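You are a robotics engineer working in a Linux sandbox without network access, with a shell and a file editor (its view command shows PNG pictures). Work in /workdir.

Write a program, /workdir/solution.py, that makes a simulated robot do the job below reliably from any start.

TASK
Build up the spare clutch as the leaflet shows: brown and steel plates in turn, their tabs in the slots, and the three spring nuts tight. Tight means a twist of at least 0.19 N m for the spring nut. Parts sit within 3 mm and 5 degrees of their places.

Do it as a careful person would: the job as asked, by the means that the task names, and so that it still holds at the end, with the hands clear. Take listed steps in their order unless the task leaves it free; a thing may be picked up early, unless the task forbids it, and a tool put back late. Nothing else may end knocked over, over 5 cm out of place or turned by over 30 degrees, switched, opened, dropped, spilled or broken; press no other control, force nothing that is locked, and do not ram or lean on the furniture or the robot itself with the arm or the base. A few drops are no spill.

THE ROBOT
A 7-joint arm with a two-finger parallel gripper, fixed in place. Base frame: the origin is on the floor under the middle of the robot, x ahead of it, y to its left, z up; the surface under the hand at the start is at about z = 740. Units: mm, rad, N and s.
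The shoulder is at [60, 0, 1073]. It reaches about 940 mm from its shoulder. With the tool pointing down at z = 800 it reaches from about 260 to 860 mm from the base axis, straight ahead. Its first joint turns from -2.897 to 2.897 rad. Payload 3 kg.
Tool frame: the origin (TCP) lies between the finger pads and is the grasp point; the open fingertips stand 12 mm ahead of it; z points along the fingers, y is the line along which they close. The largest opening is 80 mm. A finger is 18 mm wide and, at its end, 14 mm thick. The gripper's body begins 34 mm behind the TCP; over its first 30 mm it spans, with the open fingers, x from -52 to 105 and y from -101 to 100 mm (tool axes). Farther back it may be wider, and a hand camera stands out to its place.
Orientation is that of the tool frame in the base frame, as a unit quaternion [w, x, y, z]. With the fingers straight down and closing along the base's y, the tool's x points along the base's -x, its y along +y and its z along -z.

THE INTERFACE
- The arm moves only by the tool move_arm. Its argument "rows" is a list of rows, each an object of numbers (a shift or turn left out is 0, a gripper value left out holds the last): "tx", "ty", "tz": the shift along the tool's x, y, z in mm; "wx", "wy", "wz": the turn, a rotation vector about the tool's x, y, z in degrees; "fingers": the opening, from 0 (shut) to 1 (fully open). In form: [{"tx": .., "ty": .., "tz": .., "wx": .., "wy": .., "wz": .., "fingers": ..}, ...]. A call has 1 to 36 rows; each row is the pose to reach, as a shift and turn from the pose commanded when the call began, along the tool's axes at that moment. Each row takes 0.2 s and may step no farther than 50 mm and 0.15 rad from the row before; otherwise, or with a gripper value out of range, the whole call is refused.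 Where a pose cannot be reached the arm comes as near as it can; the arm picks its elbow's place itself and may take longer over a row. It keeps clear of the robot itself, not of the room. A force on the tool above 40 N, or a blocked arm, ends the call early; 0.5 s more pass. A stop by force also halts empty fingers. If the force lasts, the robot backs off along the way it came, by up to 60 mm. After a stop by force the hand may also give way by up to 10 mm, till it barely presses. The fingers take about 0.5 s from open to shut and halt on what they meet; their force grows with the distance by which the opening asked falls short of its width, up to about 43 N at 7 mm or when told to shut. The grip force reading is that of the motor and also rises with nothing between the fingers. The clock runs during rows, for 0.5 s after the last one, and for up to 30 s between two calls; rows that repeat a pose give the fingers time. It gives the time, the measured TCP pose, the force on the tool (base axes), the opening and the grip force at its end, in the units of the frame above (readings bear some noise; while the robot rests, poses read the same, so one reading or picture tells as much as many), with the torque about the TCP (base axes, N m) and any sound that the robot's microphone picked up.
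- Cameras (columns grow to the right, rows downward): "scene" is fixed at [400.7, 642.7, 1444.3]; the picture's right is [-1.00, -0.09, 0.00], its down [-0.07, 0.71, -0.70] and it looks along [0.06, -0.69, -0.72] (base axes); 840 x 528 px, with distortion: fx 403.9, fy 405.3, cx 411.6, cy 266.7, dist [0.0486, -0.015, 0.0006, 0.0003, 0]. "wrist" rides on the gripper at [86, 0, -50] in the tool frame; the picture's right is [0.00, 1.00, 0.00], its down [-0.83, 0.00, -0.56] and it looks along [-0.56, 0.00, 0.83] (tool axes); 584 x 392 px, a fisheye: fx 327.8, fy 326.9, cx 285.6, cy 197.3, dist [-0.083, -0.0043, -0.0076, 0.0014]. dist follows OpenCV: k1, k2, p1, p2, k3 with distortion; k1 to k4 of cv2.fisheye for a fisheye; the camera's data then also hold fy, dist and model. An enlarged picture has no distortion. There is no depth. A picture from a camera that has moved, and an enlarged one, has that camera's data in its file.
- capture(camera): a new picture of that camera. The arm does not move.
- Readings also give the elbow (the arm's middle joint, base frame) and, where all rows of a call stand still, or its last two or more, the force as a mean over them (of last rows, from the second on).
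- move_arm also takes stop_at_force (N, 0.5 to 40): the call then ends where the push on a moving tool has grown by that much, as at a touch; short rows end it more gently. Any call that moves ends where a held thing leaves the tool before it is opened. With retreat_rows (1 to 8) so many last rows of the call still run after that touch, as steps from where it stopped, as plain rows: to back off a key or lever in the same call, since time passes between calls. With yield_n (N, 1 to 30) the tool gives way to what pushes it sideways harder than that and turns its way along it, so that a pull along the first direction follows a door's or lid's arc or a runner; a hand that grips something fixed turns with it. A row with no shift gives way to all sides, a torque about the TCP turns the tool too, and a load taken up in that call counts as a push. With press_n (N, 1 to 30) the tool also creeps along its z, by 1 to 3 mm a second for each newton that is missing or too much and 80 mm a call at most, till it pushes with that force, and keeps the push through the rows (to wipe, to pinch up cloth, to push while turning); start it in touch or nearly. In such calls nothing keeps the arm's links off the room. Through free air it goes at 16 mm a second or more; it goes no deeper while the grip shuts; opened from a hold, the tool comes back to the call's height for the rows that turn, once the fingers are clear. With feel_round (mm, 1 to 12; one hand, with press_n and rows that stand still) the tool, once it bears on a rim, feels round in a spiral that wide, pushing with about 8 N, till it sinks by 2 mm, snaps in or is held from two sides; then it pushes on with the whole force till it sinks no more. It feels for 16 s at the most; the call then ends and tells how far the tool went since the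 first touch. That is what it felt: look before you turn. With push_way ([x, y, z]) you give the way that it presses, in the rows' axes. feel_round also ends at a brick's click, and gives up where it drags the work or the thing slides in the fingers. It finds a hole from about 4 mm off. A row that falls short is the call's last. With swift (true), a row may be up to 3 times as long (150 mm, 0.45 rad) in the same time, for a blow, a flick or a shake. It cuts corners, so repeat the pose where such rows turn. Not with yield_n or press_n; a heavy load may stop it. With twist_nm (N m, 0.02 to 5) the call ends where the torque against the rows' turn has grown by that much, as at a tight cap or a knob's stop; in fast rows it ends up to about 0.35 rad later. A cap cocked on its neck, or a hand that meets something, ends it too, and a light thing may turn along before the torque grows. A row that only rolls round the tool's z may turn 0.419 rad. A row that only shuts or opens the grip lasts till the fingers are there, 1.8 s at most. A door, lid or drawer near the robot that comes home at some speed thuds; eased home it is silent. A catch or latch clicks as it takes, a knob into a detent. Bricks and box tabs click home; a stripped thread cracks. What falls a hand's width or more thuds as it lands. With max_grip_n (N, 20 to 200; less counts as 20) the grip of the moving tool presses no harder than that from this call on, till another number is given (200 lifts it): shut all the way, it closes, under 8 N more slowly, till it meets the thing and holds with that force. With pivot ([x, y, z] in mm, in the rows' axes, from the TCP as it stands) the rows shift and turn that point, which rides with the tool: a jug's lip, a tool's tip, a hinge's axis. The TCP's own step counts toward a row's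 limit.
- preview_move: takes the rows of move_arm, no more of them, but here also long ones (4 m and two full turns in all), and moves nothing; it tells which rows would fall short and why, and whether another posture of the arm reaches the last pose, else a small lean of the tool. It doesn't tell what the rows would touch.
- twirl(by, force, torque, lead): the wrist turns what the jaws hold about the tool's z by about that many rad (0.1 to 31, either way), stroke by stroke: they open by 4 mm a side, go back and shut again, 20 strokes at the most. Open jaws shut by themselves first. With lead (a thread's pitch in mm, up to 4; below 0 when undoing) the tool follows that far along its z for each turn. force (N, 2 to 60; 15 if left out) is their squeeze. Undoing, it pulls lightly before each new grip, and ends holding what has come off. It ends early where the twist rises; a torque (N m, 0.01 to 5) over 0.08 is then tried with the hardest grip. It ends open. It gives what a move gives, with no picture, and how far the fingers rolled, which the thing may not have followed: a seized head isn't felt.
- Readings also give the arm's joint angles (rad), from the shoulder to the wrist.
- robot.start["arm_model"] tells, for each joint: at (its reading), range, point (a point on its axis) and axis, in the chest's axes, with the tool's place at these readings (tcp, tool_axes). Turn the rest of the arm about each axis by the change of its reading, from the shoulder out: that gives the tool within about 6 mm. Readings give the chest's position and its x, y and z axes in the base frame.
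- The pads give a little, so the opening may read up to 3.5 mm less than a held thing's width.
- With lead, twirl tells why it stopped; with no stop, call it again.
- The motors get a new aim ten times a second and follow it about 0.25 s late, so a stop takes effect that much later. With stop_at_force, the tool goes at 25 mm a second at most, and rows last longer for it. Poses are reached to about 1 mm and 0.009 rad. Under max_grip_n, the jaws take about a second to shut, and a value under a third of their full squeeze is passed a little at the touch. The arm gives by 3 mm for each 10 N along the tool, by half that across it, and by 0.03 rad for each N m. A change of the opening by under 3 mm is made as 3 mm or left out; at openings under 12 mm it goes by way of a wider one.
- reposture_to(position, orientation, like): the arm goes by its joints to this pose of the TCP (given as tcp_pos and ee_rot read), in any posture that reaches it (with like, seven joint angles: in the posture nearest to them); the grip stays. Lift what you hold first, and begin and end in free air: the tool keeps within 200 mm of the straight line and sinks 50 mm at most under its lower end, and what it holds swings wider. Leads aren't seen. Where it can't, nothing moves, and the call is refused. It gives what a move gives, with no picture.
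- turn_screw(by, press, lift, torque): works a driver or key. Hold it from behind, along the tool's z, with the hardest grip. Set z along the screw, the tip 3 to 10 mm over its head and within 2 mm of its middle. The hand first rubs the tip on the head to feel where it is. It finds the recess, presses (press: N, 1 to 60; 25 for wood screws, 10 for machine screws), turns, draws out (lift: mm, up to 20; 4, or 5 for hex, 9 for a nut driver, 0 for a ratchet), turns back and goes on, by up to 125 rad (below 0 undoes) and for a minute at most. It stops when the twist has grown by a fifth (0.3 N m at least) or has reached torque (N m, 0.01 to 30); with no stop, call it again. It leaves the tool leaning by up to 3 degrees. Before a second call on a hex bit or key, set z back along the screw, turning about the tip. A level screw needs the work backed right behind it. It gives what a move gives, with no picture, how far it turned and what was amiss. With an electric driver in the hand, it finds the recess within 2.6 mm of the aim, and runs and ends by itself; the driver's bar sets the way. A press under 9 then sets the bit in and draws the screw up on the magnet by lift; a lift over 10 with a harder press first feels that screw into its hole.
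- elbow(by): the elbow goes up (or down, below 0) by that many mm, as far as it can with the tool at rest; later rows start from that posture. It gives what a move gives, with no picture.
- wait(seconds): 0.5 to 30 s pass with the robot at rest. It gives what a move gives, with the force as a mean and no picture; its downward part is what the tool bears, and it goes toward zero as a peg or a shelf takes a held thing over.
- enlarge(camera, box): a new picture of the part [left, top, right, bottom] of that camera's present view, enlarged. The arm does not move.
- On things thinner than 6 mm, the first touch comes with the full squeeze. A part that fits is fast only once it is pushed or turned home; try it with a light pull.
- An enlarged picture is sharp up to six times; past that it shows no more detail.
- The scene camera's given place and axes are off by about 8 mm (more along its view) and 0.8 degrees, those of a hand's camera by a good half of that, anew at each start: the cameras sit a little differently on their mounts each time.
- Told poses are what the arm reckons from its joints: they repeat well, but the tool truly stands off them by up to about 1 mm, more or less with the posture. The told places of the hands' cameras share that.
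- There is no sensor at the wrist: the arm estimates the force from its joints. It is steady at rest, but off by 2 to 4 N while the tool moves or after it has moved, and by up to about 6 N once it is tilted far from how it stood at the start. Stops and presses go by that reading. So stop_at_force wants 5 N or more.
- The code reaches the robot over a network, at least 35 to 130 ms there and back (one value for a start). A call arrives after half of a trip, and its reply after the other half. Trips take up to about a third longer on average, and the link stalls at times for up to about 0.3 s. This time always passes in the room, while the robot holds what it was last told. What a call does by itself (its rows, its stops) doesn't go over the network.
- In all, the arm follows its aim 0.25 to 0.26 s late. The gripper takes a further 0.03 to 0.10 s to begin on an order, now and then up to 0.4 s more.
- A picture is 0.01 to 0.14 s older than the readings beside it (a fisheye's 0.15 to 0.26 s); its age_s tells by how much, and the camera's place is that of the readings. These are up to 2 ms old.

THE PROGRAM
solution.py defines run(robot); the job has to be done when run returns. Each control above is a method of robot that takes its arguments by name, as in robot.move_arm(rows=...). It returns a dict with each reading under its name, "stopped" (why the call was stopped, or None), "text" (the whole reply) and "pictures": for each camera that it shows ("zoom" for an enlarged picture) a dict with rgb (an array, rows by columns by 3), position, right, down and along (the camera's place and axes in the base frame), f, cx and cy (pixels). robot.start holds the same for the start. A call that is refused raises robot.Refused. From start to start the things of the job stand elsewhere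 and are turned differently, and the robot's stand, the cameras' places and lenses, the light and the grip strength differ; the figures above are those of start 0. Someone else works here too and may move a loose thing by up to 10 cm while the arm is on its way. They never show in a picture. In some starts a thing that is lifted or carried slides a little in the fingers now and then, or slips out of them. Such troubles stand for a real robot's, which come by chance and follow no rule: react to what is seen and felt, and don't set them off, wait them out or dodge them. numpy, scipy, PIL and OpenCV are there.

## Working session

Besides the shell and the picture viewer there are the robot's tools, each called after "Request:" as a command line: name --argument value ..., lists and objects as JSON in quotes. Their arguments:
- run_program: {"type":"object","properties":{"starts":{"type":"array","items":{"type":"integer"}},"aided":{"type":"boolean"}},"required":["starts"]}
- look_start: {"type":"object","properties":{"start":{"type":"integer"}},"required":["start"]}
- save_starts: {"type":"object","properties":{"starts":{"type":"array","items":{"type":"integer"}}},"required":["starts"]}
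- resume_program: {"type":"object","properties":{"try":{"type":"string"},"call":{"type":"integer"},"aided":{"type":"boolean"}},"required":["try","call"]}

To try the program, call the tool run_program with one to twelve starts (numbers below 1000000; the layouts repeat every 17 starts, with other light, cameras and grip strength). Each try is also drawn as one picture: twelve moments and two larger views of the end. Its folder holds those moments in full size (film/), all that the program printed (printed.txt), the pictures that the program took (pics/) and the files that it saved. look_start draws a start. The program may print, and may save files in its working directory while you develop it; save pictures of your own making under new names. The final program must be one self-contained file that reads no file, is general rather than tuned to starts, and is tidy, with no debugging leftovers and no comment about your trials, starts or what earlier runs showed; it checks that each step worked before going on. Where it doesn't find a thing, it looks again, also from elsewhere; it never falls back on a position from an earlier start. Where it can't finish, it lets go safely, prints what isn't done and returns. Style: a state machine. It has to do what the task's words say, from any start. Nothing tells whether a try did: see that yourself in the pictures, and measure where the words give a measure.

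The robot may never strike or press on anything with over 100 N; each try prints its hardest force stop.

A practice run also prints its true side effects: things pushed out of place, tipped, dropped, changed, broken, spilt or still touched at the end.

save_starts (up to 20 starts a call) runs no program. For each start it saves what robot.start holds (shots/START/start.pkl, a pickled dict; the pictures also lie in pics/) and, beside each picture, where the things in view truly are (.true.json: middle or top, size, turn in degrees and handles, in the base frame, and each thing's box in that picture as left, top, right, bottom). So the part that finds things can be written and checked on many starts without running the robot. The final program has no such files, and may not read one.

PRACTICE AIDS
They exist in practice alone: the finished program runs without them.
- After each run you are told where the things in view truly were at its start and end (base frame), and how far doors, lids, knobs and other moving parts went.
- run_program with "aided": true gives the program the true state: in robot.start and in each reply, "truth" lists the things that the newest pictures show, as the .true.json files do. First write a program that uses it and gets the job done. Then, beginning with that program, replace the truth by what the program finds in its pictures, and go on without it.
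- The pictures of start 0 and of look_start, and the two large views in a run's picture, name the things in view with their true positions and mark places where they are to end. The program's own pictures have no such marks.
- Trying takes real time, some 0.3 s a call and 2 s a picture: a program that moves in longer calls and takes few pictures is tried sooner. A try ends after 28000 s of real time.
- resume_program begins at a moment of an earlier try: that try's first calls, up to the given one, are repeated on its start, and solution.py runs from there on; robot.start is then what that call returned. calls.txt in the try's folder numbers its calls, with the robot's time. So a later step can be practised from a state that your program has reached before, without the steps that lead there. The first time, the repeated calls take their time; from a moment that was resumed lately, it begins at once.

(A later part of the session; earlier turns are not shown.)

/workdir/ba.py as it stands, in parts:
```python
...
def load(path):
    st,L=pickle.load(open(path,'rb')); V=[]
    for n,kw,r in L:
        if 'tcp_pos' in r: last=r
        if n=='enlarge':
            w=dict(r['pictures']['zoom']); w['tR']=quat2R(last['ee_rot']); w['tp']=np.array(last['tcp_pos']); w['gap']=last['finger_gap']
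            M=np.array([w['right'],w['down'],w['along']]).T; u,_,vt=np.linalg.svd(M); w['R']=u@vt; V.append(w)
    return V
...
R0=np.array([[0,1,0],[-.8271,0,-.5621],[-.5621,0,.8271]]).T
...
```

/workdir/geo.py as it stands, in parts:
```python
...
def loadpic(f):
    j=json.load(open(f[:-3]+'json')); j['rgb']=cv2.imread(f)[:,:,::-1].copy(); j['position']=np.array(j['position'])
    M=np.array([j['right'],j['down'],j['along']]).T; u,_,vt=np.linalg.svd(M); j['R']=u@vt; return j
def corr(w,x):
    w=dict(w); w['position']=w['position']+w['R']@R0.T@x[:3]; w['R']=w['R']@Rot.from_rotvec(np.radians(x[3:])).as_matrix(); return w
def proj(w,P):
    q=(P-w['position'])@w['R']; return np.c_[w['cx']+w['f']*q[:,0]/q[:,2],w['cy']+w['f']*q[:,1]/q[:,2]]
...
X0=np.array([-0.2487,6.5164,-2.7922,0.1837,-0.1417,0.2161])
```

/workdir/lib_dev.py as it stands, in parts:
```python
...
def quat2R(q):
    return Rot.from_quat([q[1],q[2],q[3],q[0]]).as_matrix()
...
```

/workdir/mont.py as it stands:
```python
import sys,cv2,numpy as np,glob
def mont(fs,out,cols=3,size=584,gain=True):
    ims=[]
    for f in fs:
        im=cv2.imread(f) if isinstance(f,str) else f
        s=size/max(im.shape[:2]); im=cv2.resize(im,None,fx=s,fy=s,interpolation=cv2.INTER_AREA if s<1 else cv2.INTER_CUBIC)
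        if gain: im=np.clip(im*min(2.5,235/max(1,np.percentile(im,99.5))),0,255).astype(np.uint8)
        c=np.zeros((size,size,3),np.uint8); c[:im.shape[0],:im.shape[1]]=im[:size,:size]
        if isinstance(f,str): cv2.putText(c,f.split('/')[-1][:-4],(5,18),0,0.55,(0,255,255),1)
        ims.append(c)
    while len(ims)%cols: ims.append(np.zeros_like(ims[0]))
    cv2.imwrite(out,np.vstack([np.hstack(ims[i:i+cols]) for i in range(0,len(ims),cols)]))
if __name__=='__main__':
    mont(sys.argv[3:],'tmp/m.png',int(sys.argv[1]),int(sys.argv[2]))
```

```bash
cd /workdir; cat > fitdev.py <<'EOF'
from geo import *
from scipy.optimize import least_squares
def circ(r,z,n,c=(0,0),a0=0,a1=360):
    a=np.radians(a0+(a1-a0)*(np.arange(n)+.5)/n); return np.c_[c[0]+r*np.cos(a),c[1]+r*np.sin(a),a*0+z,-np.sin(a),np.cos(a),a*0]
def seg(p,q,n):
    p,q=np.array(p,float),np.array(q,float); t=(np.arange(n)+.5)/n; d=(q-p)/np.linalg.norm(q-p); return np.c_[p+t[:,None]*(q-p),np.tile(d,(n,1))]
def rot(E,a):
    R=Rot.from_euler('z',a,degrees=True).as_matrix(); return np.c_[E[:,:3]@R.T,E[:,3:]@R.T]
def sil(r,z0,z1,n,eye,c=(0,0)):
    d=eye[:2]-c; a=np.arctan2(d[1],d[0]); b=np.arccos(min(1,r/np.linalg.norm(d))); o=[]
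    for s in (a-b,a+b):
        x,y=c[0]+r*np.cos(s),c[1]+r*np.sin(s); o.append(seg([x,y,z0],[x,y,z1],n))
    return np.vstack(o)
def pol(r,a,z): return [r*np.cos(np.radians(a)),r*np.sin(np.radians(a)),z]
def visible(E,eye,solid):
    d=eye-E[:,:3]; d/=np.linalg.norm(d,axis=1)[:,None]; t=np.r_[np.arange(0.8,6,0.6),np.arange(6,70,1.5)]
    return ~solid(E[:,None,:3]+d[:,None]*t[:,None]).any(1)
def profiles(w,P,T,rng):
    if 'g' not in w: w['g']=cv2.GaussianBlur(np.sqrt(w['rgb'].astype(np.float32))*16,(0,0),0.7)
    uv=proj(w,P); t=proj(w,P+T*.1)-uv; L=np.linalg.norm(t,axis=1); t/=L[:,None]+1e-9; n=np.c_[-t[:,1],t[:,0]]
    k=np.arange(-rng-1,rng+1.01,0.5); acc=0
    for s in (-2,-1,0,1,2):
        m=(uv[:,None]+n[:,None]*k[:,None]+t[:,None]*s).astype(np.float32)
        acc=acc+cv2.remap(w['g'],m[...,0],m[...,1],cv2.INTER_LINEAR,borderMode=cv2.BORDER_REPLICATE)/5
    G=np.linalg.norm(acc[:,2:]-acc[:,:-2],axis=2)
    ok=(uv>3).all(1)&(uv<580).all(1)
    return uv,n,k[1:-1],G,ok
def measure(w,P,T,sig):
    uv,n,k,G,ok=profiles(w,P,T,int(2.5*sig+2))
    pk=np.zeros_like(G,bool); pk[:,1:-1]=(G[:,1:-1]>=G[:,:-2])&(G[:,1:-1]>G[:,2:])
    S=pk*(G*G/(G*G+36))*np.exp(-.5*(k/sig)**2); j=np.clip(S.argmax(1),1,len(k)-2); i=np.arange(len(j))
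    a,b,c=G[i,j-1],G[i,j],G[i,j+1]; d=k[j]+0.5*np.clip(0.5*(a-c)/(a-2*b+c-1e-6),-1,1)
    return uv+n*d[:,None],n,S[i,j]*ok
def draw(w,P,sc=2):
    im=cv2.resize(np.clip(255*(w['rgb'][:,:,::-1]/np.percentile(w['rgb'],99.5))**0.7,0,255).astype(np.uint8),None,fx=sc,fy=sc,interpolation=cv2.INTER_CUBIC)
    for u,v in proj(w,P): cv2.circle(im,(int(((u+.5)*sc-.5)*16),int(((v+.5)*sc-.5)*16)),16,(255,0,255),-1,cv2.LINE_AA,4)
    return im
def place(E,x):
    R=Rot.from_rotvec(x[3:6]).as_matrix(); return E[:,:3]@R.T+x[:3],E[:,3:]@R.T
def eye_of(w,x): return (w['position']-x[:3])@Rot.from_rotvec(x[3:6]).as_matrix()
def fit_all(V,X,model,solid,par,free,sigs,dof=range(6),verbose=True):
    """free 6-dof pose in each view + shared shape"""
    X=[np.array(x,float) for x in X]; par=dict(par); dof=list(dof)
    for sig in sigs:
        rows=[];rhs=[]; st=[]
        for vi,(w,x) in enumerate(zip(V,X)):
            eye=eye_of(w,x); E=model(par,eye); v=visible(E,eye,lambda Q:solid(par,Q)); P,T=place(E[v],x)
            m,n,wt=measure(w,P,T,sig); f=lambda P:((proj(w,P)-m)*n).sum(1); r=f(P); J=np.zeros((len(r),6*len(V)+len(free)))
            for k in dof:
                d=np.zeros(6); d[k]=1e-2 if k<3 else 1e-4; J[:,6*vi+k]=(f(place(E[v],x+d)[0])-r)/1e-2
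            for k,name in enumerate(free):
                q=dict(par); q[name]+=1e-2; J[:,6*len(V)+k]=(f(place(model(q,eye)[v],x)[0])-r)/1e-2
            rows.append(J*np.sqrt(wt)[:,None]); rhs.append(r*np.sqrt(wt)); st.append((wt.mean().round(2),np.sqrt((wt*r*r).sum()/wt.sum()).round(2)))
        J=np.vstack(rows); r=np.concatenate(rhs); d=-np.linalg.solve(J.T@J+np.eye(J.shape[1])*1.0,J.T@r)
        for vi in range(len(V)): X[vi]+=d[6*vi:6*vi+6]*[1,1,1,.01,.01,.01]
        for k,name in enumerate(free): par[name]+=d[6*len(V)+k]
    if verbose: print([(float(a),float(b)) for a,b in st]); print({k:round(float(v),2) for k,v in par.items()})
    return X,par
def overlay(V,X,model,solid,par,out,cols=2,size=900):
    from mont import mont
    ims=[]
    for w,x in zip(V,X):
        eye=eye_of(w,x); E=model(par,eye); v=visible(E,eye,lambda Q:solid(par,Q)); ims.append(draw(w,place(E[v],x)[0]))
    mont(ims,out,cols,size,False)
# basket: origin on axis at floor; slots on +x; studs at -90+120k  (yaw of start 0 = 0)
BP=dict(wi=53.5,wo=58,wh=18,wc=1.0,ws=7.7,hi=32,ho=37,hh=12,hc=1.2,hs=7.7,hex=11.55,hz=7,r0=3.3,r1=4.2,sr=22,s0=4,s1=3,s2=2.2,sz=29,st=46,base=80,bz=-32)
def basket(p,eye):
    E=[]
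    for (ri,ro,h,c,s) in ((p['wi'],p['wo'],p['wh'],p['wc'],p['ws']),(p['hi'],p['ho'],p['hh'],p['hc'],p['hs'])):
        sec=[]
        for r,z,s2 in ((ri,h-c,s),(ro,h-c,s),(ri+c,h,s+2),(ro-c,h,s+2),(ri,0,s),(ro,0,s)): sec.append(circ(r,z,14,a0=s2,a1=60-s2))
        for a,sg in ((s,1),(60-s,-1)):
            a2=a+sg*np.degrees(c/ro)
            sec+=[seg(pol(ri,a,0),pol(ri,a,h-c),5),seg(pol(ro,a,0),pol(ro,a,h-c),5),seg(pol(ri,a,h-c),pol(ro,a,h-c),3),seg(pol(ri+c,a2,h),pol(ro-c,a2,h),2),seg(pol(ri,a,0),pol(ro,a,0),3)]
        sec=np.vstack(sec); E+=[rot(sec,60*k) for k in range(6)]
    for k in range(6):
        E+=[seg(pol(p['hex'],60*k,z),pol(p['hex'],60*k+60,z),6) for z in (0,p['hz'])]
    E+=[circ(p['r1'],p['hz'],20),circ(p['r0'],p['hz']-(p['r1']-p['r0']),20)]
    for k in range(3):
        c=np.array(pol(p['sr'],-90+120*k,0)[:2])
        E+=[sil(p['s0'],1,p['sz']-1,10,eye,c),sil(p['s1'],p['sz']+3,p['st']-2,6,eye,c),circ(p['s2'],p['st'],14,c),circ(p['s0'],0,14,c),circ(p['s0'],p['sz'],14,c)]
    b=p['base']; E+=[rot(seg([b,-68,p['bz']],[b,68,p['bz']],24),90*k) for k in range(4)]
    return np.vstack(E)
def basket_solid(p,Q):
    x,y,z=Q[...,0],Q[...,1],Q[...,2]; r=np.hypot(x,y); a=np.abs((np.degrees(np.arctan2(y,x))+30)%60-30); m=0.1
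    s=(z<-m)&(z>-22)&(r<np.where(z<-8,67,58-m))
    for (ri,ro,h,c,sl) in ((p['wi'],p['wo'],p['wh'],p['wc'],p['ws']),(p['hi'],p['ho'],p['hh'],p['hc'],p['hs'])):
        e=np.minimum(np.minimum(r-ri,ro-r),np.radians(a-sl)*r); s|=(e>m)&(z>-1)&(z<h-m)&(z<h-c+e-m)
    s|=(z>-1)&(z<p['hz']-m)&(r*np.cos(np.radians(30-a))<p['hex']*.866-m)&(r>p['r1'])
    for k in range(3):
        c=pol(p['sr'],-90+120*k,0); d=np.hypot(x-c[0],y-c[1]); s|=(z>-1)&(z<p['st']-m)&(d<np.where(z<p['sz'],p['s0'],p['s1'])-0.2)
    return s
EOF
python3 - <<'EOF'
from fitdev import *
V=[corr(w,X0) for w in load('runs/007_start0/log.pkl')[:16]]
X=[[572.3,-10.6,785,0,0,0]]*16
X,par=fit_all(V,X,basket,basket_solid,BP,[],[5,4,3,3],dof=[0,1,2,5])
free=[k for k in BP if k not in('sr',)]
X,par=fit_all(V,X,basket,basket_solid,par,[k for k in free if k!='base'],[3,3,2,2,2,1.5,1.5,1.5,1,1,1])
for x in X: print(x[:3],np.degrees(x[3:]))
overlay([V[i] for i in (0,4,5,8)],[X[i] for i in (0,4,5,8)],basket,basket_solid,par,'tmp/m.png')
pickle.dump((X,par),open('tmp/bfit0.pkl','wb'))
EOF
```

```text
[(0.66, 1.44), (0.66, 1.44), (0.73, 1.4), (0.74, 1.28), (0.79, 1.29), (0.66, 1.53), (0.65, 1.51), (0.68, 1.43), (0.75, 1.33), (0.64, 1.49), (0.68, 1.4), (0.75, 1.31), (0.68, 1.41), (0.69, 1.34), (0.75, 1.28), (0.65, 1.52)]
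{'wi': 53.5, 'wo': 58.0, 'wh': 18.0, 'wc': 1.0, 'ws': 7.7, 'hi': 32.0, 'ho': 37.0, 'hh': 12.0, 'hc': 1.2, 'hs': 7.7, 'hex': 11.55, 'hz': 7.0, 'r0': 3.3, 'r1': 4.2, 'sr': 22.0, 's0': 4.0, 's1': 3.0, 's2': 2.2, 'sz': 29.0, 'st': 46.0, 'base': 80.0, 'bz': -32.0}
[(0.62, 0.42), (0.62, 0.39), (0.69, 0.45), (0.69, 0.42), (0.71, 0.46), (0.64, 0.42), (0.6, 0.45), (0.65, 0.42), (0.69, 0.43), (0.6, 0.43), (0.63, 0.44), (0.69, 0.44), (0.62, 0.45), (0.64, 0.45), (0.68, 0.42), (0.61, 0.43)]
{'wi': 52.88, 'wo': 57.54, 'wh': 19.09, 'wc': 1.34, 'ws': 7.47, 'hi': 31.46, 'ho': 36.48, 'hh': 12.02, 'hc': 1.3, 'hs': 7.1, 'hex': 10.64, 'hz': 6.11, 'r0': 3.12, 'r1': 4.2, 'sr': 22.0, 's0': 3.99, 's1': 2.99, 's2': 1.96, 'sz': 30.48, 'st': 46.1, 'base': 80.0, 'bz': -32.82}
[571.865 -10.275 785.419] [-0.222 -0.025  0.143]
[572.063 -10.432 785.319] [-0.14   0.074  0.028]
[571.925 -10.545 785.271] [0.007 0.008 0.066]
[571.95  -10.575 785.158] [-0.184  0.047  0.149]
[571.891 -10.88  785.182] [-0.218 -0.195  0.181]
[571.915 -10.203 785.255] [-0.238 -0.033  0.079]
[572.064 -10.613 785.096] [-0.251 -0.132  0.131]
[572.278 -10.434 784.718] [-0.205 -0.277  0.118]
[572.165 -10.479 784.998] [-0.236 -0.188  0.151]
[571.876 -10.355 785.57 ] [-0.185 -0.039  0.108]
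[572.102 -10.518 785.326] [-0.267  0.017  0.161]
[571.979 -10.434 785.301] [-0.266 -0.1    0.173]
[571.967 -10.556 785.508] [-0.259  0.022  0.08 ]
[572.048 -10.73  785.22 ] [-0.226 -0.026  0.106]
[572.018 -10.631 785.242] [-0.211 -0.083  0.145]
[572.102 -10.519 785.264] [-0.188 -0.005  0.124]
```

View /workdir/tmp/m.png

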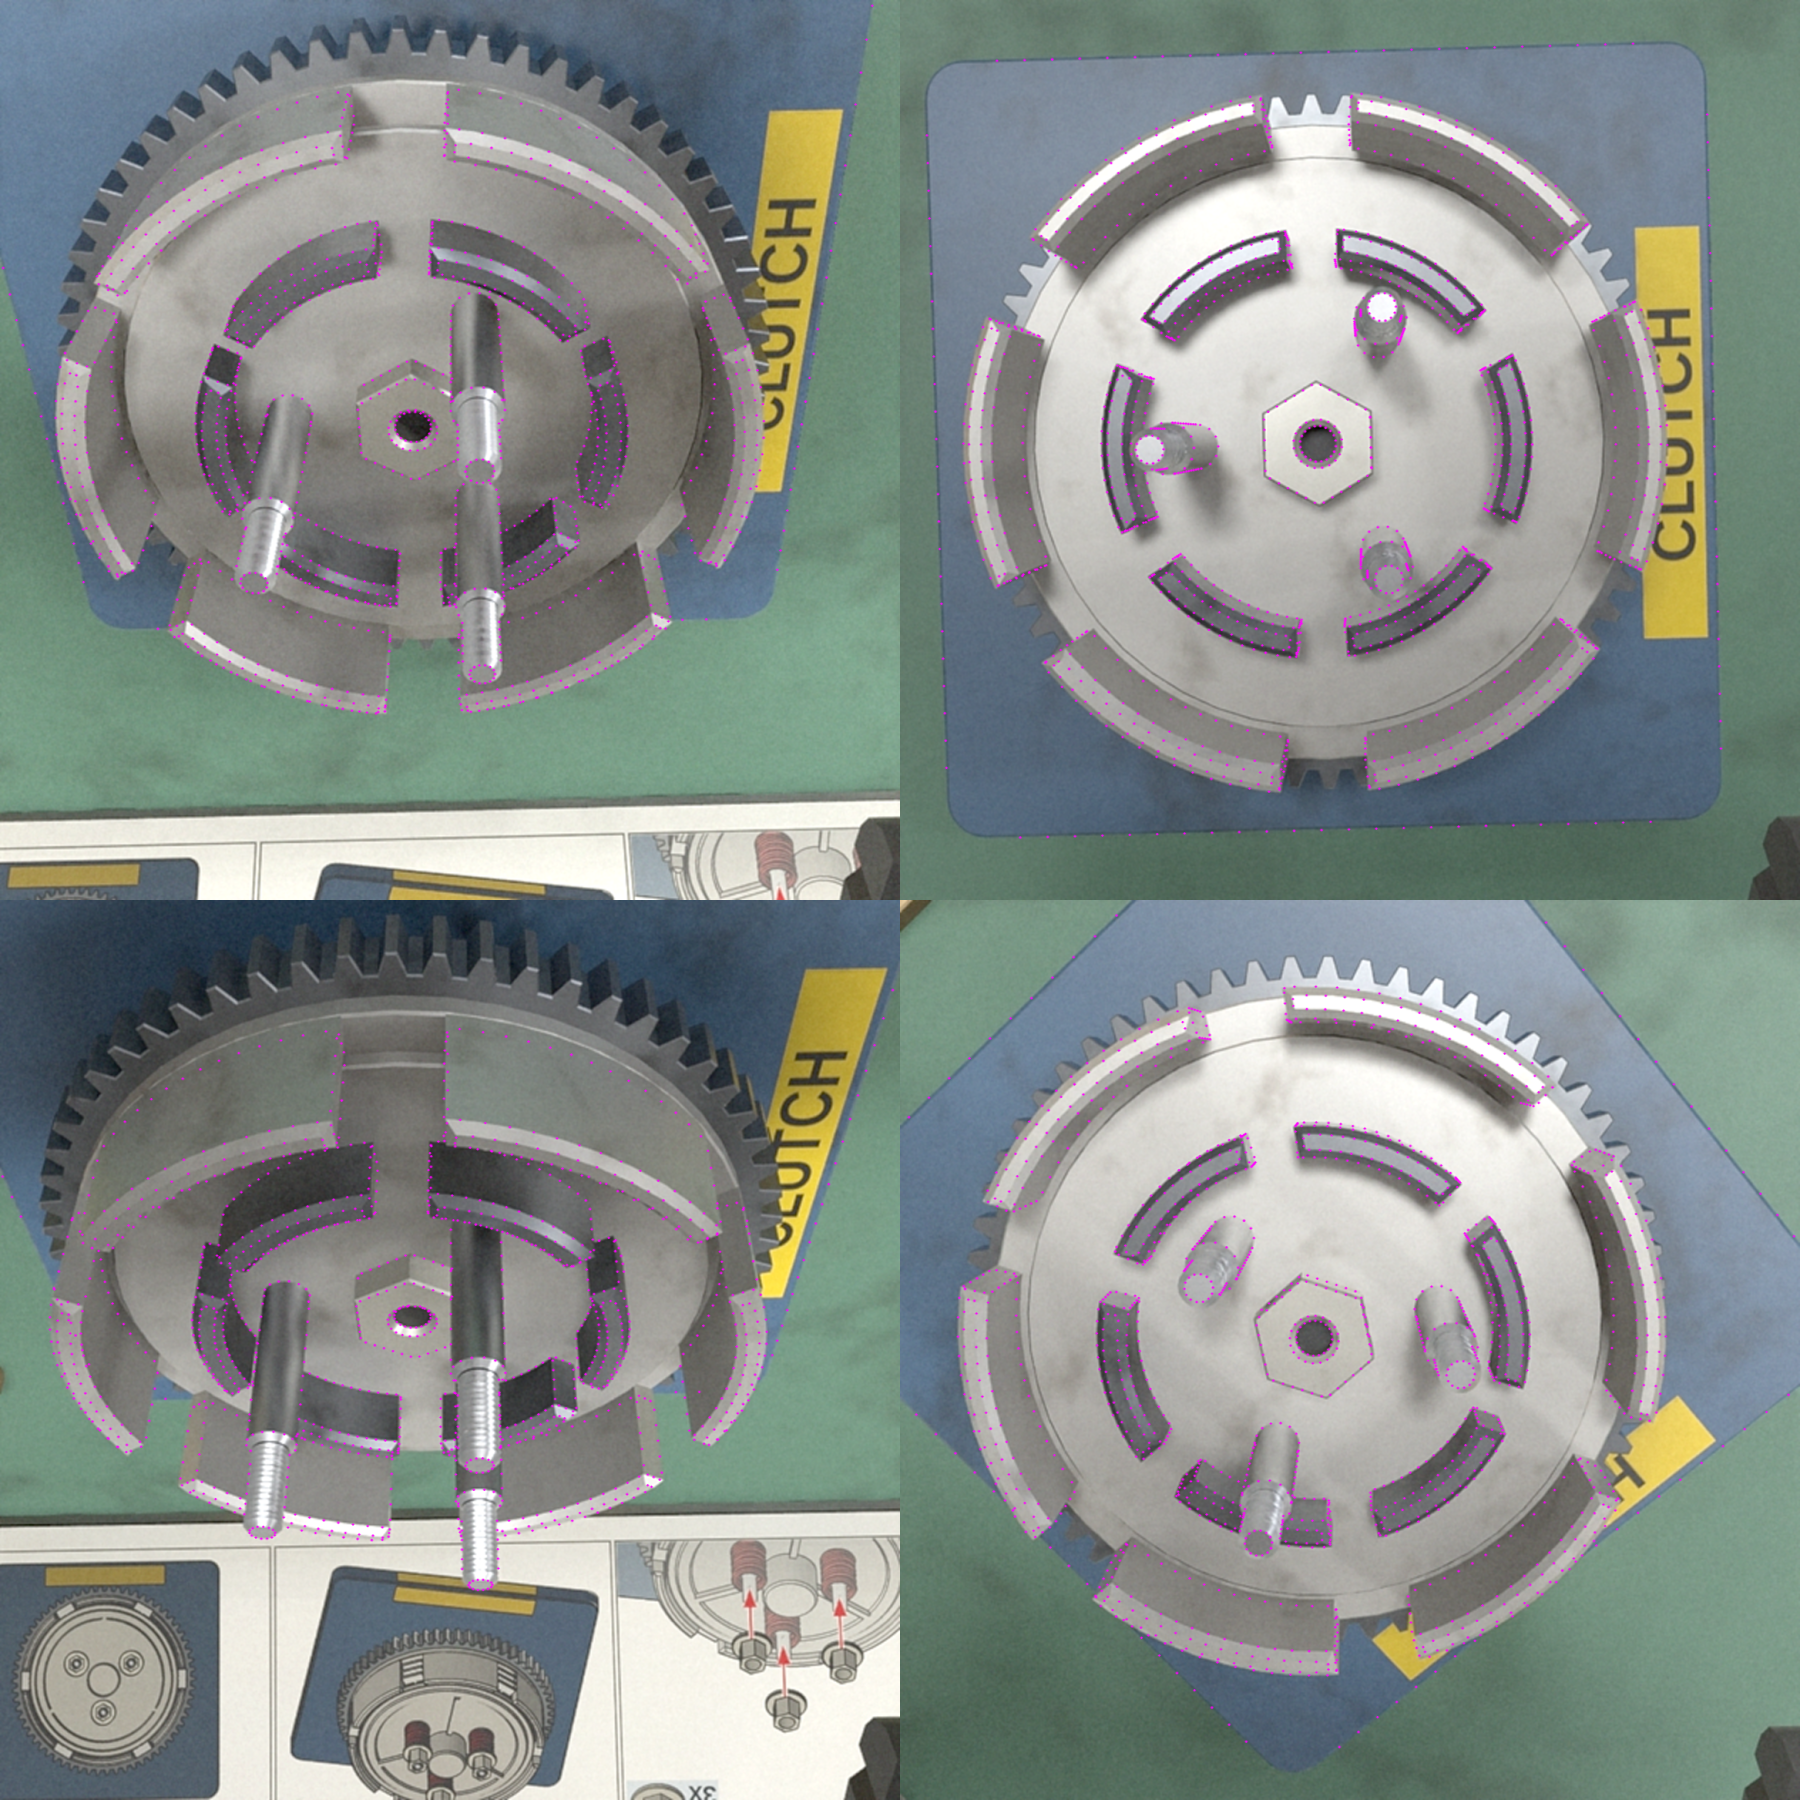

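```bash
cd /workdir; python3 - <<'EOF'
from fitdev import *
_,par=pickle.load(open('tmp/bfit0.pkl','rb'))
X4=np.array([-4.3203,-0.1136,-0.1717,-0.1872,-0.1066,0.405])
for s,Xc,x0 in ((0,X0,[572,-10.5,785.2,0,0,0]),(4,X4,[505,526,785,0,0,np.radians(44)])):
    raw=load(f'runs/007_start{s}/log.pkl')[:16]
    V=[corr(w,Xc) for w in raw]
    X,_=fit_all(V,[x0]*16,basket,basket_solid,par,[],[6,5,4,3],dof=[0,1,2,5],verbose=False)
    X,_=fit_all(V,X,basket,basket_solid,par,[],[3,2,2,1.5,1.5,1,1,1])
    # basket pose in camera
    C=[(w['R'].T@Rot.from_rotvec(x[3:]).as_matrix(),w['R'].T@(x[:3]-w['position'])) for w,x in zip(V,X)]
    for mode in ('cam','tcp'):
        def res(y,pr=False):
            dR=Rot.from_rotvec(np.radians(y[3:6])).as_matrix(); o=[]
            for w,(Rc,tc) in zip(raw,C):
                R,p=(w['R'],w['position']) if mode=='cam' else (w['tR']@R0,w['tp']+w['tR']@[86.1,0,-50.9])
                p=p+R@R0.T@y[:3]; R=R@dR
                o.append(np.r_[p+R@tc-y[6:9],np.degrees(Rot.from_matrix(R@Rc@Rot.from_rotvec(y[9:]).as_matrix().T).as_rotvec())*2])
            if pr: print(np.array(o).round(2).T)
            return np.ravel(o)
        y=least_squares(res,np.r_[Xc,x0]).x; print(s,mode,y[:9],np.degrees(y[9:]),res(y).reshape(-1,6).std(0)); res(y,True)
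EOF
```

```text
[(0.62, 0.42), (0.62, 0.39), (0.69, 0.45), (0.68, 0.42), (0.71, 0.45), (0.64, 0.42), (0.6, 0.45), (0.65, 0.42), (0.69, 0.43), (0.6, 0.42), (0.63, 0.44), (0.69, 0.44), (0.62, 0.45), (0.64, 0.45), (0.68, 0.42), (0.61, 0.42)]
{'wi': 52.88, 'wo': 57.54, 'wh': 19.09, 'wc': 1.34, 'ws': 7.47, 'hi': 31.46, 'ho': 36.48, 'hh': 12.02, 'hc': 1.3, 'hs': 7.1, 'hex': 10.64, 'hz': 6.11, 'r0': 3.12, 'r1': 4.2, 'sr': 22.0, 's0': 3.99, 's1': 2.99, 's2': 1.96, 'sz': 30.48, 'st': 46.1, 'base': 80.0, 'bz': -32.82}
0 cam [ -0.023   6.191  -2.636   0.107  -0.034   0.298 572.028 -10.444 785.218] [-0.102 -0.12   0.106] [0.09  0.164 0.186 0.059 0.1   0.064]
[[-0.15  0.11 -0.03 -0.02 -0.13 -0.09 -0.01  0.17  0.08 -0.09  0.05 -0.08 -0.03  0.06  0.03  0.11]
 [ 0.25  0.05 -0.14 -0.06 -0.36  0.32 -0.1   0.01  0.02  0.24 -0.06  0.03 -0.   -0.17 -0.07  0.03]
 [ 0.18  0.08  0.03 -0.02 -0.05  0.01 -0.15 -0.52 -0.24  0.35  0.06  0.05  0.13  0.08 -0.07  0.09]
 [ 0.03 -0.03  0.01  0.08 -0.04 -0.02 -0.01 -0.1   0.01  0.11 -0.06 -0.08 -0.05  0.02  0.05  0.1 ]
 [ 0.03  0.08  0.02  0.05 -0.3   0.01  0.07 -0.02 -0.05 -0.01  0.11 -0.11  0.11  0.03 -0.09  0.07]
 [ 0.06 -0.17 -0.09 -0.01 -0.    0.02  0.05  0.01 -0.02 -0.01  0.1   0.05 -0.07 -0.02  0.07  0.02]]
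0 tcp [  0.053   6.228  -1.919   0.093  -0.004   0.296 572.845 -10.215 784.43 ] [ 0.042 -0.035  0.072] [0.104 0.157 0.099 0.067 0.105 0.107]
[[ 0.12  0.19 -0.05  0.05 -0.12 -0.06  0.05  0.01  0.09 -0.09 -0.11 -0.11  0.03 -0.19  0.05  0.14]
 [-0.09  0.06 -0.05  0.02  0.13 -0.12 -0.05 -0.    0.23 -0.02  0.09 -0.05  0.36 -0.14  0.   -0.36]
 [-0.14 -0.09 -0.09 -0.04  0.12 -0.07  0.04  0.12 -0.12  0.1   0.04  0.06  0.11  0.01  0.12 -0.17]
 [-0.04  0.05 -0.    0.05  0.    0.01  0.04 -0.13  0.18  0.03 -0.09  0.05 -0.06 -0.06 -0.01 -0.  ]
 [-0.04  0.09  0.02 -0.05 -0.31  0.1   0.01  0.1  -0.08 -0.    0.16 -0.05  0.04  0.03 -0.08  0.08]
 [-0.12 -0.3   0.07 -0.07 -0.08 -0.08  0.04  0.08 -0.03  0.06  0.12  0.04 -0.    0.04  0.14  0.09]]
[(0.56, 0.45), (0.62, 0.42), (0.68, 0.46), (0.7, 0.45), (0.73, 0.47), (0.63, 0.43), (0.59, 0.46), (0.6, 0.44), (0.69, 0.43), (0.59, 0.45), (0.59, 0.45), (0.62, 0.45), (0.66, 0.43), (0.6, 0.45), (0.61, 0.45), (0.61, 0.44)]
{'wi': 52.88, 'wo': 57.54, 'wh': 19.09, 'wc': 1.34, 'ws': 7.47, 'hi': 31.46, 'ho': 36.48, 'hh': 12.02, 'hc': 1.3, 'hs': 7.1, 'hex': 10.64, 'hz': 6.11, 'r0': 3.12, 'r1': 4.2, 'sr': 22.0, 's0': 3.99, 's1': 2.99, 's2': 1.96, 'sz': 30.48, 'st': 46.1, 'base': 80.0, 'bz': -32.82}
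4 cam [ -4.264  -0.182  -0.141  -0.21   -0.075   0.392 504.495 524.505 784.61 ] [-0.035  0.096 44.351] [0.112 0.094 0.128 0.037 0.05  0.089]
[[ 0.06 -0.03 -0.05  0.   -0.02  0.14 -0.27  0.24 -0.   -0.05  0.08 -0.08 -0.05 -0.12  0.04  0.11]
 [-0.02 -0.03 -0.04  0.01  0.02  0.03  0.01 -0.06  0.15  0.14  0.13 -0.02 -0.06  0.09 -0.16 -0.19]
 [-0.03 -0.06  0.2  -0.04 -0.11 -0.09 -0.1  -0.14 -0.2   0.13 -0.03  0.21  0.14  0.1   0.14 -0.13]
 [-0.   -0.05 -0.04 -0.07  0.03  0.05 -0.    0.04  0.04  0.02  0.   -0.01 -0.02  0.06  0.   -0.04]
 [-0.04  0.01  0.02  0.03 -0.05 -0.    0.03  0.   -0.03  0.06  0.08  0.   -0.14  0.04 -0.    0.  ]
 [-0.1  -0.16 -0.09  0.04  0.02  0.13 -0.08 -0.08  0.01  0.12  0.03  0.04 -0.09  0.16  0.05  0.  ]]
4 tcp [ -4.409  -0.135   0.571  -0.192  -0.058   0.353 504.88  526.301 783.813] [-0.006  0.006 44.376] [0.122 0.171 0.117 0.098 0.058 0.092]
[[ 0.14 -0.07  0.04 -0.04 -0.08 -0.07 -0.08 -0.2   0.12 -0.03 -0.06  0.07 -0.22  0.18  0.12  0.18]
 [ 0.14  0.1   0.17  0.21  0.23 -0.03  0.24 -0.1  -0.11 -0.04 -0.3  -0.28 -0.16  0.03  0.08 -0.19]
 [ 0.07 -0.16  0.01 -0.17 -0.   -0.07  0.04 -0.11  0.25  0.13  0.11 -0.14 -0.03  0.01 -0.07  0.15]
 [ 0.04  0.05  0.02  0.15  0.14  0.07 -0.01 -0.05 -0.02 -0.16 -0.2   0.   -0.15  0.07  0.06 -0.  ]
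 [-0.    0.13 -0.    0.04 -0.02  0.06  0.01  0.02 -0.04  0.05  0.07 -0.09 -0.07 -0.03 -0.07 -0.05]
 [ 0.08  0.02  0.05 -0.04 -0.   -0.06  0.01 -0.12  0.06  0.16  0.05 -0.18 -0.16  0.11  0.03 -0.03]]
```

```bash
cd /workdir; cat >> geo.py <<'EOF'
def tcpcam(w,y):
    w=dict(w); w['position']=w['tp']+w['tR']@(np.array([86.1,0,-50.9])+y[:3]); w['R']=w['tR']@R0@Rot.from_rotvec(np.radians(y[3:])).as_matrix(); return w
Y={0:np.array([0.053,6.228,-1.919,0.093,-0.004,0.296]),4:np.array([-4.409,-0.135,0.571,-0.192,-0.058,0.353])}
EOF
python3 - <<'EOF'
from fitdev import *
from mont import mont
ims=[]
for s in (0,4):
  V=load(f'runs/007_start{s}/log.pkl')[16:]
  for i in (0,2,5,8):
    w=dict(V[i]); w['tp']=np.zeros(3); w['tR']=np.eye(3); w=tcpcam(w,Y[s]); g=w['gap']/2; sg=1 if i%2==0 else -1
    E=[]
    for y in (g,g+14):
        for z in (-9,9):E.append(seg([-9,sg*y,z],[9,sg*y,z],18))
        for x in (-9,9):E.append(seg([x,sg*y,-9],[x,sg*y,9],18))
    for x in (-9,9):
        for z in (-9,9):E.append(seg([x,sg*g,z],[x,sg*(g+14),z],14))
    ims.append(draw(w,np.vstack(E)[:,:3]))
mont(ims,'tmp/m.png',4,480,False)
EOF
```

```text
(no output)
```

View /workdir/tmp/m.png

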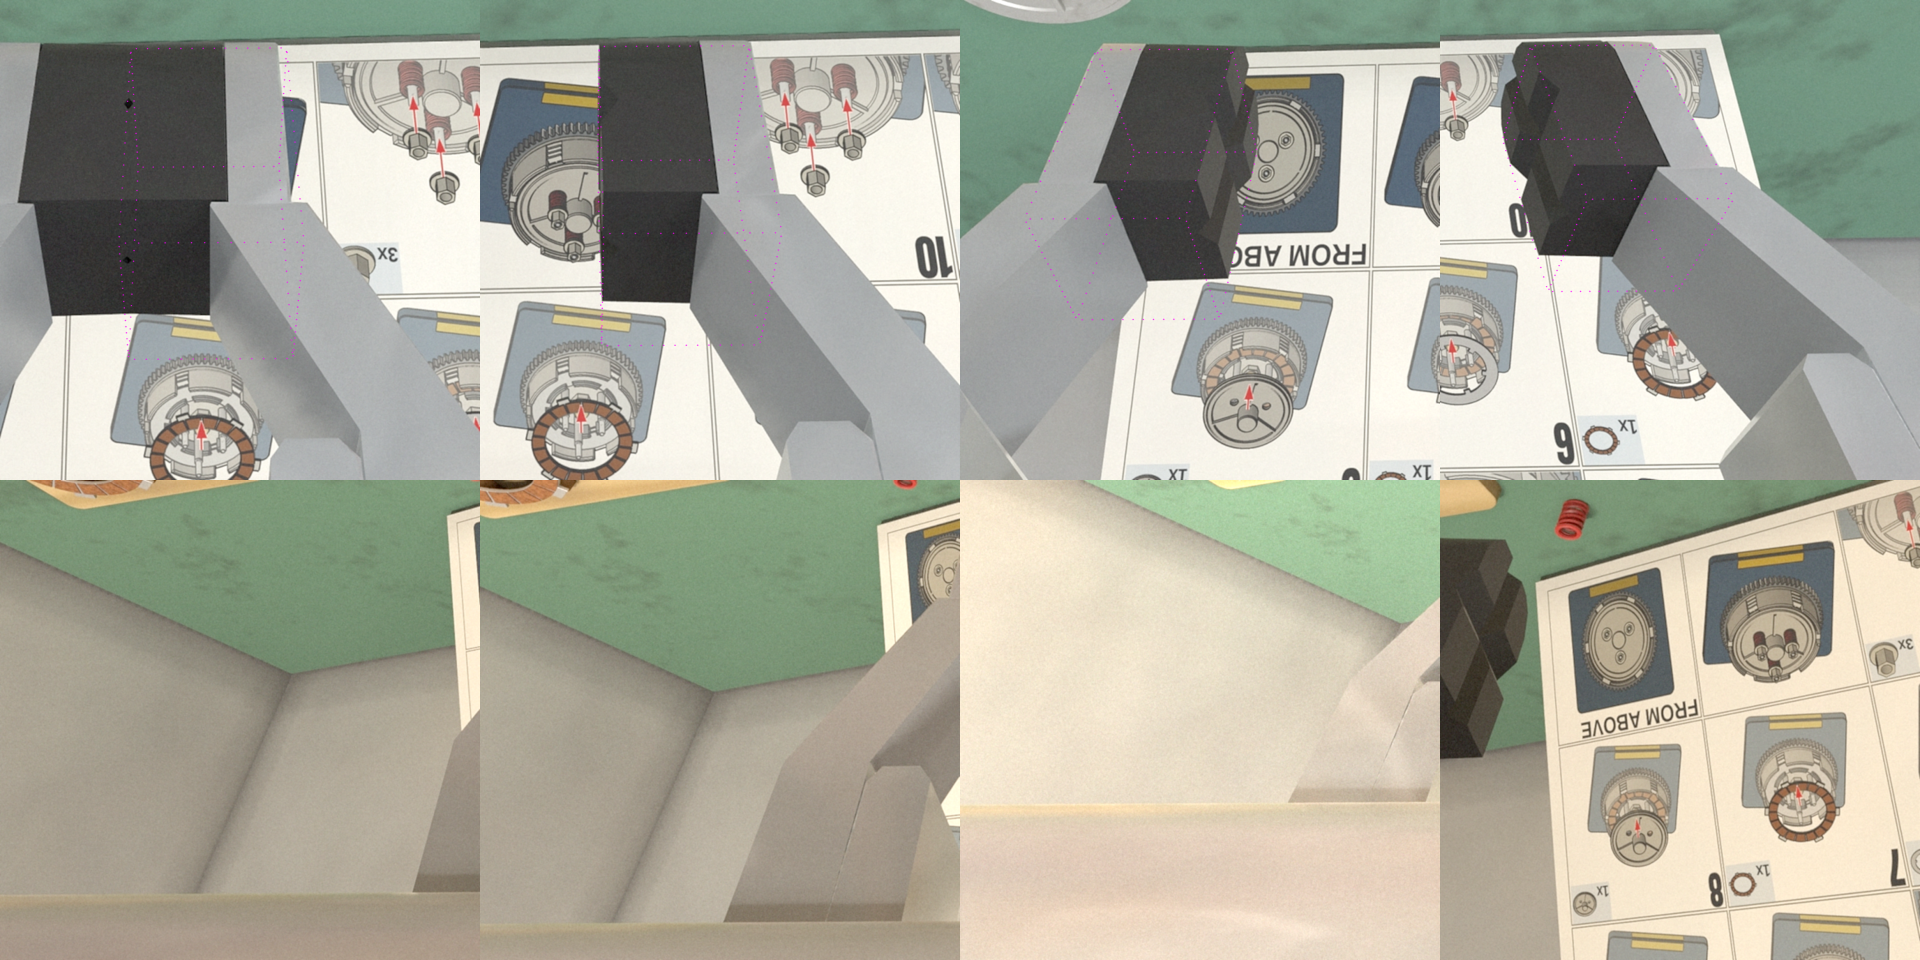

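```bash
cd /workdir; python3 - <<'EOF'
import pickle,numpy as np
from lib_dev import *
np.set_printoptions(precision=2,suppress=True,linewidth=200)
for s in (0,4):
    st,L=pickle.load(open(f'runs/007_start{s}/log.pkl','rb'))
    p=np.array(st['tcp_pos']);R=quat2R(st['ee_rot']);t=0
    for n,kw,r in L[:(30 if s==0 else 18)]:
        if n=='move_arm':
            w=kw['rows'][-1]; p=p+R@[w['tx'],w['ty'],w['tz']]; R=R@Rot.from_rotvec(np.radians([w['wx'],w['wy'],w['wz']])).as_matrix()
        if 'tcp_pos' in r:
            print(n[:4],len(kw.get('rows',[])),round(r['time']-t,1),np.array(r['tcp_pos'])-p,np.degrees(Rot.from_matrix(quat2R(r['ee_rot'])@R.T).as_rotvec()),r['force'],r['stopped'],[l for l in r['text'].split('\n') if not l.split(':')[0] in ('time','tcp_pos','ee_rot','force','torque','mean force','finger_gap','grasp_force','joint angles','elbow','chest position','chest axes')]); t=r['time']
EOF
```

```text
move 6 1.8 [ 0.36  0.35 -0.39] [0.   0.11 0.08] [0.5, -1.5, 1.0] None ["joints allow a turn about the tool's z of: [2.094, -3.491]"]
wait 0 1.1 [-0.04  0.65 -0.19] [-0.12 -0.11 -0.03] [0.1, -1.6, 0.9] None []
move 7 2.1 [-0.03  0.5   0.11] [-0.31  0.15 -0.18] [-0.8, -1.2, 1.4] None ["joints allow a turn about the tool's z of: [1.222, -4.538]"]
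wait 0 1.0 [-0.03  0.5   0.21] [-0.21  0.1  -0.03] [-0.9, -1.3, 1.5] None []
move 7 2.1 [-0.03  0.61  0.01] [-0.16  0.02 -0.03] [-0.7, -0.2, 0.1] None ["joints allow a turn about the tool's z of: [0.349, -5.411]"]
wait 0 1.1 [-0.23  0.81  0.21] [-0.16  0.02  0.29] [-0.9, -0.5, -0.3] None []
move 7 2.1 [-0.33  0.99  0.65] [ 0.06 -0.02  0.25] [0.2, -1.2, -0.2] None ["joints allow a turn about the tool's z of: [1.571, -4.189]"]
wait 0 1.1 [-0.43  0.99  0.45] [-0.08  0.07 -0.08] [0.0, -1.3, -0.1] None []
move 7 2.1 [-0.47  0.82  0.8 ] [-0.04  0.1   0.06] [-0.9, -0.8, 1.1] None ["joints allow a turn about the tool's z of: [2.618, -4.189]"]
wait 0 1.1 [-0.17  1.12  0.5 ] [-0.1   0.1  -0.16] [-0.6, -1.4, 0.9] None []
move 7 2.2 [0.09 0.98 0.14] [-0.07  0.08  0.06] [0.6, -1.5, 0.8] None ["joints allow a turn about the tool's z of: [2.094, -3.665]"]
wait 0 1.1 [0.39 0.78 0.14] [-0.06  0.19  0.06] [0.5, -1.5, 0.9] None []
move 7 2.1 [-0.03  0.92  0.31] [0.1  0.05 0.18] [-1.0, -0.6, 2.2] None ["joints allow a turn about the tool's z of: [3.665, -2.618]"]
wait 0 1.1 [0.17 0.62 0.31] [ 0.05 -0.1   0.03] [-0.9, -0.6, 2.3] None []
move 7 2.1 [0.35 0.44 0.21] [-0.01  0.16  0.08] [1.5, -0.9, 0.3] None ["joints allow a turn about the tool's z of: [4.014, -1.745]"]
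wait 0 1.0 [0.15 0.54 0.01] [-0.01  0.16  0.08] [0.9, -1.3, -0.2] None []
move 7 2.2 [0.36 0.45 0.45] [ 0.03 -0.13 -0.18] [0.6, 0.3, 0.4] None ["joints allow a turn about the tool's z of: [3.491, -2.967]"]
wait 0 1.0 [0.26 0.45 0.35] [ 0.21 -0.15  0.07] [0.6, 0.4, 0.3] None []
move 7 2.1 [-0.58  0.46  0.05] [-0.23 -0.11  0.08] [0.0, -1.2, -0.9] None ["joints allow a turn about the tool's z of: [1.92, -3.665]"]
wait 0 1.1 [-0.38  0.56  0.05] [-0.23  0.    0.31] [-0.2, -1.6, -0.9] None []
move 7 2.0 [ 0.21 -0.35  0.01] [-0.2   0.17 -0.01] [-0.3, -1.1, 0.1] None ["joints allow a turn about the tool's z of: [2.094, -4.189]"]
wait 0 1.0 [0.31 0.15 0.01] [ 0.11  0.04 -0.01] [-0.4, -1.0, 0.4] None []
move 7 2.1 [ 0.5  -0.43 -0.09] [ 0.23 -0.01 -0.07] [0.0, 0.0, 0.4] None ["joints allow a turn about the tool's z of: [1.571, -5.061]"]
wait 0 1.0 [ 0.1  -0.13  0.21] [ 0.23 -0.01  0.28] [0.4, -0.3, 0.1] None []
move 7 2.1 [-0.24  0.32  0.51] [ 0.15  0.05 -0.07] [1.0, -0.3, 0.7] None ["joints allow a turn about the tool's z of: [0.698, -5.934]"]
wait 0 1.1 [-0.24  0.32  0.51] [ 0.1  -0.05  0.24] [1.0, -0.7, 0.6] None []
move 7 2.0 [-0.07  0.22  0.65] [0.19 0.05 0.31] [-0.4, -0.5, 1.2] None ["joints allow a turn about the tool's z of: [1.396, -4.887]"]
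wait 0 1.1 [0.03 0.02 0.45] [0.16 0.05 0.08] [-0.2, -0.6, 1.1] None []
move 7 1.5 [ -7.36 -15.85   3.6 ] [  2.73  -6.27 -24.85] [0.4, 0.1, 1.8] None ['out of reach, approached as far as the arm can: row 4 (row 4: the arm is stretched; short by 3.0 mm and 0.07 rad)', "joints allow a turn about the tool's z of: [1.571, -4.189]"]
wait 0 1.1 [ -7.46 -16.05   3.5 ] [  2.7   -6.29 -24.96] [0.4, 0.1, 2.0] None []
move 7 2.6 [-31.44  22.2   -9.06] [  2.67  -6.34 -24.7 ] [1.4, -1.6, 0.9] None ["joints allow a turn about the tool's z of: [2.094, -5.061]"]
wait 0 1.0 [-31.04  22.1   -8.96] [  2.58  -6.37 -24.83] [1.5, -1.9, 1.0] None []
```

```bash
cd /workdir; cat > parts_dev.py <<'EOF'
from fitdev import *
BR=dict(ri=38,ro=52,t=3,tr=57.5,tw=6.5,g=0.9,tz=2.2)
def brown(p,eye):
    E=[circ(p['ri'],p['t'],72),circ(p['ro'],p['t'],90),circ(p['ri'],0,72),circ(p['ro'],0,90)]
    for k in range(6):
        e=[seg([p['tr'],-p['tw'],p['tz']],[p['tr'],p['tw'],p['tz']],8)]+[seg([p['ro']+.5,s*p['tw'],p['tz']],[p['tr'],s*p['tw'],p['tz']],5) for s in (-1,1)]
        E.append(rot(np.vstack(e),60*k))
    for k in range(18): E+=[rot(seg([p['ri']+1,s*p['g'],p['t']],[p['ro']-1,s*p['g'],p['t']],4),20*k) for s in (-1,1)]
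    return np.vstack(E)
def ring_solid(p,Q):
    r=np.hypot(Q[...,0],Q[...,1]); return (r>p['ri']+.1)&(r<p['ro']-.1)&(Q[...,2]>0.1)&(Q[...,2]<p['t']-.1)
ST=dict(ri=37.5,ro=52,t=2,tr=32,tw=3.5)
def steel(p,eye):
    E=[circ(p['ro'],p['t'],90),circ(p['ro'],0,90)]
    for k in range(6):
        e=[seg([p['tr'],-p['tw'],p['t']],[p['tr'],p['tw'],p['t']],6)]+[seg([p['ri']-.5,s*p['tw'],p['t']],[p['tr'],s*p['tw'],p['t']],5) for s in (-1,1)]+[circ(p['ri'],z,10,a0=7,a1=53) for z in (0,p['t'])]
        E.append(rot(np.vstack(e),60*k))
    return np.vstack(E)
PP=dict(ro=51.5,t=3,r1=47.5,r2=42,t1=5,t2=4,hr=4.5,hR=22,kr=11.5,kz=20,kc=0.8)
def press(p,eye):
    E=[circ(p['ro'],p['t'],90),circ(p['ro'],0,90),circ(p['r1'],p['t1'],72),circ(p['r2'],p['t1'],72),circ(p['kr']-p['kc'],p['kz'],40),circ(p['kr'],p['kz']-p['kc'],40),circ(p['kr'],p['t2'],40),sil(p['kr'],p['t2']+1,p['kz']-1,10,eye)]
    for k in range(3):
        c=pol(p['hR'],90+120*k,0)[:2]; E+=[circ(p['hr'],p['t2'],20,c),circ(p['hr'],0,20,c)]
    return np.vstack(E)
def press_solid(p,Q):
    r=np.hypot(Q[...,0],Q[...,1]); z=Q[...,2]; s=(r<p['ro']-.1)&(z>.1)&(z<min(p['t'],p['t2'])-.1)
    for k in range(3):
        c=pol(p['hR'],90+120*k,0); s&=np.hypot(Q[...,0]-c[0],Q[...,1]-c[1])>p['hr']+.1
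    return s|(r<p['kr']-.2)&(z>0)&(z<p['kz']-.2)
PU=dict(r=8,h=8,c=.8,sr=3,sh=15,sc=1)
def pusher(p,eye):
    return np.vstack([circ(p['r']-p['c'],0,30),circ(p['r'],p['c'],30),circ(p['r'],p['h']-p['c'],30),circ(p['r']-p['c'],p['h'],30),circ(p['sr'],p['h'],16),circ(p['sr'],p['sh']-p['sc'],16),circ(p['sr']-p['sc'],p['sh'],16),sil(p['r'],1,p['h']-1,8,eye),sil(p['sr'],p['h']+1,p['sh']-1,6,eye)])
def pusher_solid(p,Q):
    r=np.hypot(Q[...,0],Q[...,1]); z=Q[...,2]; return (z>.1)&((r<p['r']-.1)&(z<p['h']-.1)&(r+z<p['r']+p['h']-p['c']-.1)|(r<p['sr']-.1)&(z<p['sh']-.5))
NU=dict(r=8.5,t=2,hex=5.77,h=11,b=3)
def nut(p,eye):
    E=[circ(p['r'],0,30),circ(p['r'],p['t'],30),circ(p['b'],p['h'],20)]
    for k in range(6): E+=[seg(pol(p['hex'],60*k,z),pol(p['hex'],60*k+60,z),5) for z in (p['t'],p['h'])]+[seg(pol(p['hex'],60*k,p['t']),pol(p['hex'],60*k,p['h']),5)]
    return np.vstack(E)
def nut_solid(p,Q):
    x,y,z=Q[...,0],Q[...,1],Q[...,2]; r=np.hypot(x,y); a=np.abs((np.degrees(np.arctan2(y,x))+30)%60-30)
    return (z>.1)&((r<p['r']-.1)&(z<p['t']-.1)|(z<p['h']-.1)&(r*np.cos(np.radians(30-a))<p['hex']*.866-.1))&(r>p['b']+.1)
EOF
python3 - <<'EOF'
from parts_dev import *
from mont import mont
Xc=np.array([-0.023,6.191,-2.636,0.107,-0.034,0.298])
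P=lambda n:corr(loadpic(f'runs/005_start0/pics/{n:03d}_zoom.png'),Xc)
d=np.array([-0.8,-0.3,0.9]); ims=[]
def go(ns,x0,model,solid,par,free,sigs=(8,6,4,3)):
    V=[P(n) for n in ns]; x0=np.r_[np.array(x0[:3])+d,0,0,np.radians(x0[3])]
    X,_=fit_all(V,[x0]*len(V),model,solid,par,[],sigs,dof=[0,1,5],verbose=False)
    X,par=fit_all(V,X,model,solid,par,free,[3,3,3,2,2,2,1.5,1.5,1],dof=[0,1,5]); print(np.array(X)[:,[0,1,2,5]])
    for w,x in zip(V,X):
        eye=eye_of(w,x); E=model(par,eye); v=visible(E,eye,lambda Q:solid(par,Q)); ims.append(draw(w,place(E[v],x)[0]))
go((21,25),[405,203,757,-79],brown,ring_solid,BR,['ri','ro','tr','tw','g'])
go((28,32),[548,232,757,-79],steel,ring_solid,ST,['ri','ro','tr','tw'])
go((36,39),[636,-199,757,97],press,press_solid,PP,[k for k in PP if k not in('hR',)])
go((51,),[591,-349,749,0],pusher,pusher_solid,PU,[k for k in PU if k not in('sh',)],(12,10,8,6,4))
go((60,),[428,-136,749,-56+30],nut,nut_solid,NU,[k for k in NU if k not in('h',)],(12,10,8,6,4))
mont(ims[1:2]+ims[3:],'tmp/m.png',3,640,False)
EOF
```

```text
[(0.92, 0.29), (0.78, 0.48)]
{'ri': 38.26, 'ro': 51.8, 't': 3.0, 'tr': 57.56, 'tw': 6.51, 'g': 0.77, 'tz': 2.2}
[[404.644 203.075 757.9    -1.374]
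 [404.56  203.314 757.9    -1.374]]
[(0.83, 0.49), (0.64, 0.68)]
{'ri': 37.54, 'ro': 51.79, 't': 2.0, 'tr': 32.45, 'tw': 3.49}
[[547.882 231.529 757.9    -1.375]
 [547.557 231.657 757.9    -1.374]]
[(0.82, 0.4), (0.58, 0.59)]
{'ro': 51.59, 't': 3.39, 'r1': 47.79, 'r2': 42.1, 't1': 4.89, 't2': 3.67, 'hr': 4.5, 'hR': 22.0, 'kr': 11.51, 'kz': 19.87, 'kc': 1.0}
[[ 635.551 -199.856  757.9      1.685]
 [ 635.901 -199.696  757.9      1.685]]
[(0.54, 0.44)]
{'r': 8.0, 'h': 9.23, 'c': 0.53, 'sr': 3.03, 'sh': 15.0, 'sc': 1.03}
[[ 590.497 -349.551  749.9      0.   ]]
[(0.56, 0.46)]
{'r': 8.49, 't': 1.39, 'hex': 5.82, 'h': 11.0, 'b': 3.33}
[[ 427.724 -136.522  749.9     -0.447]]
```

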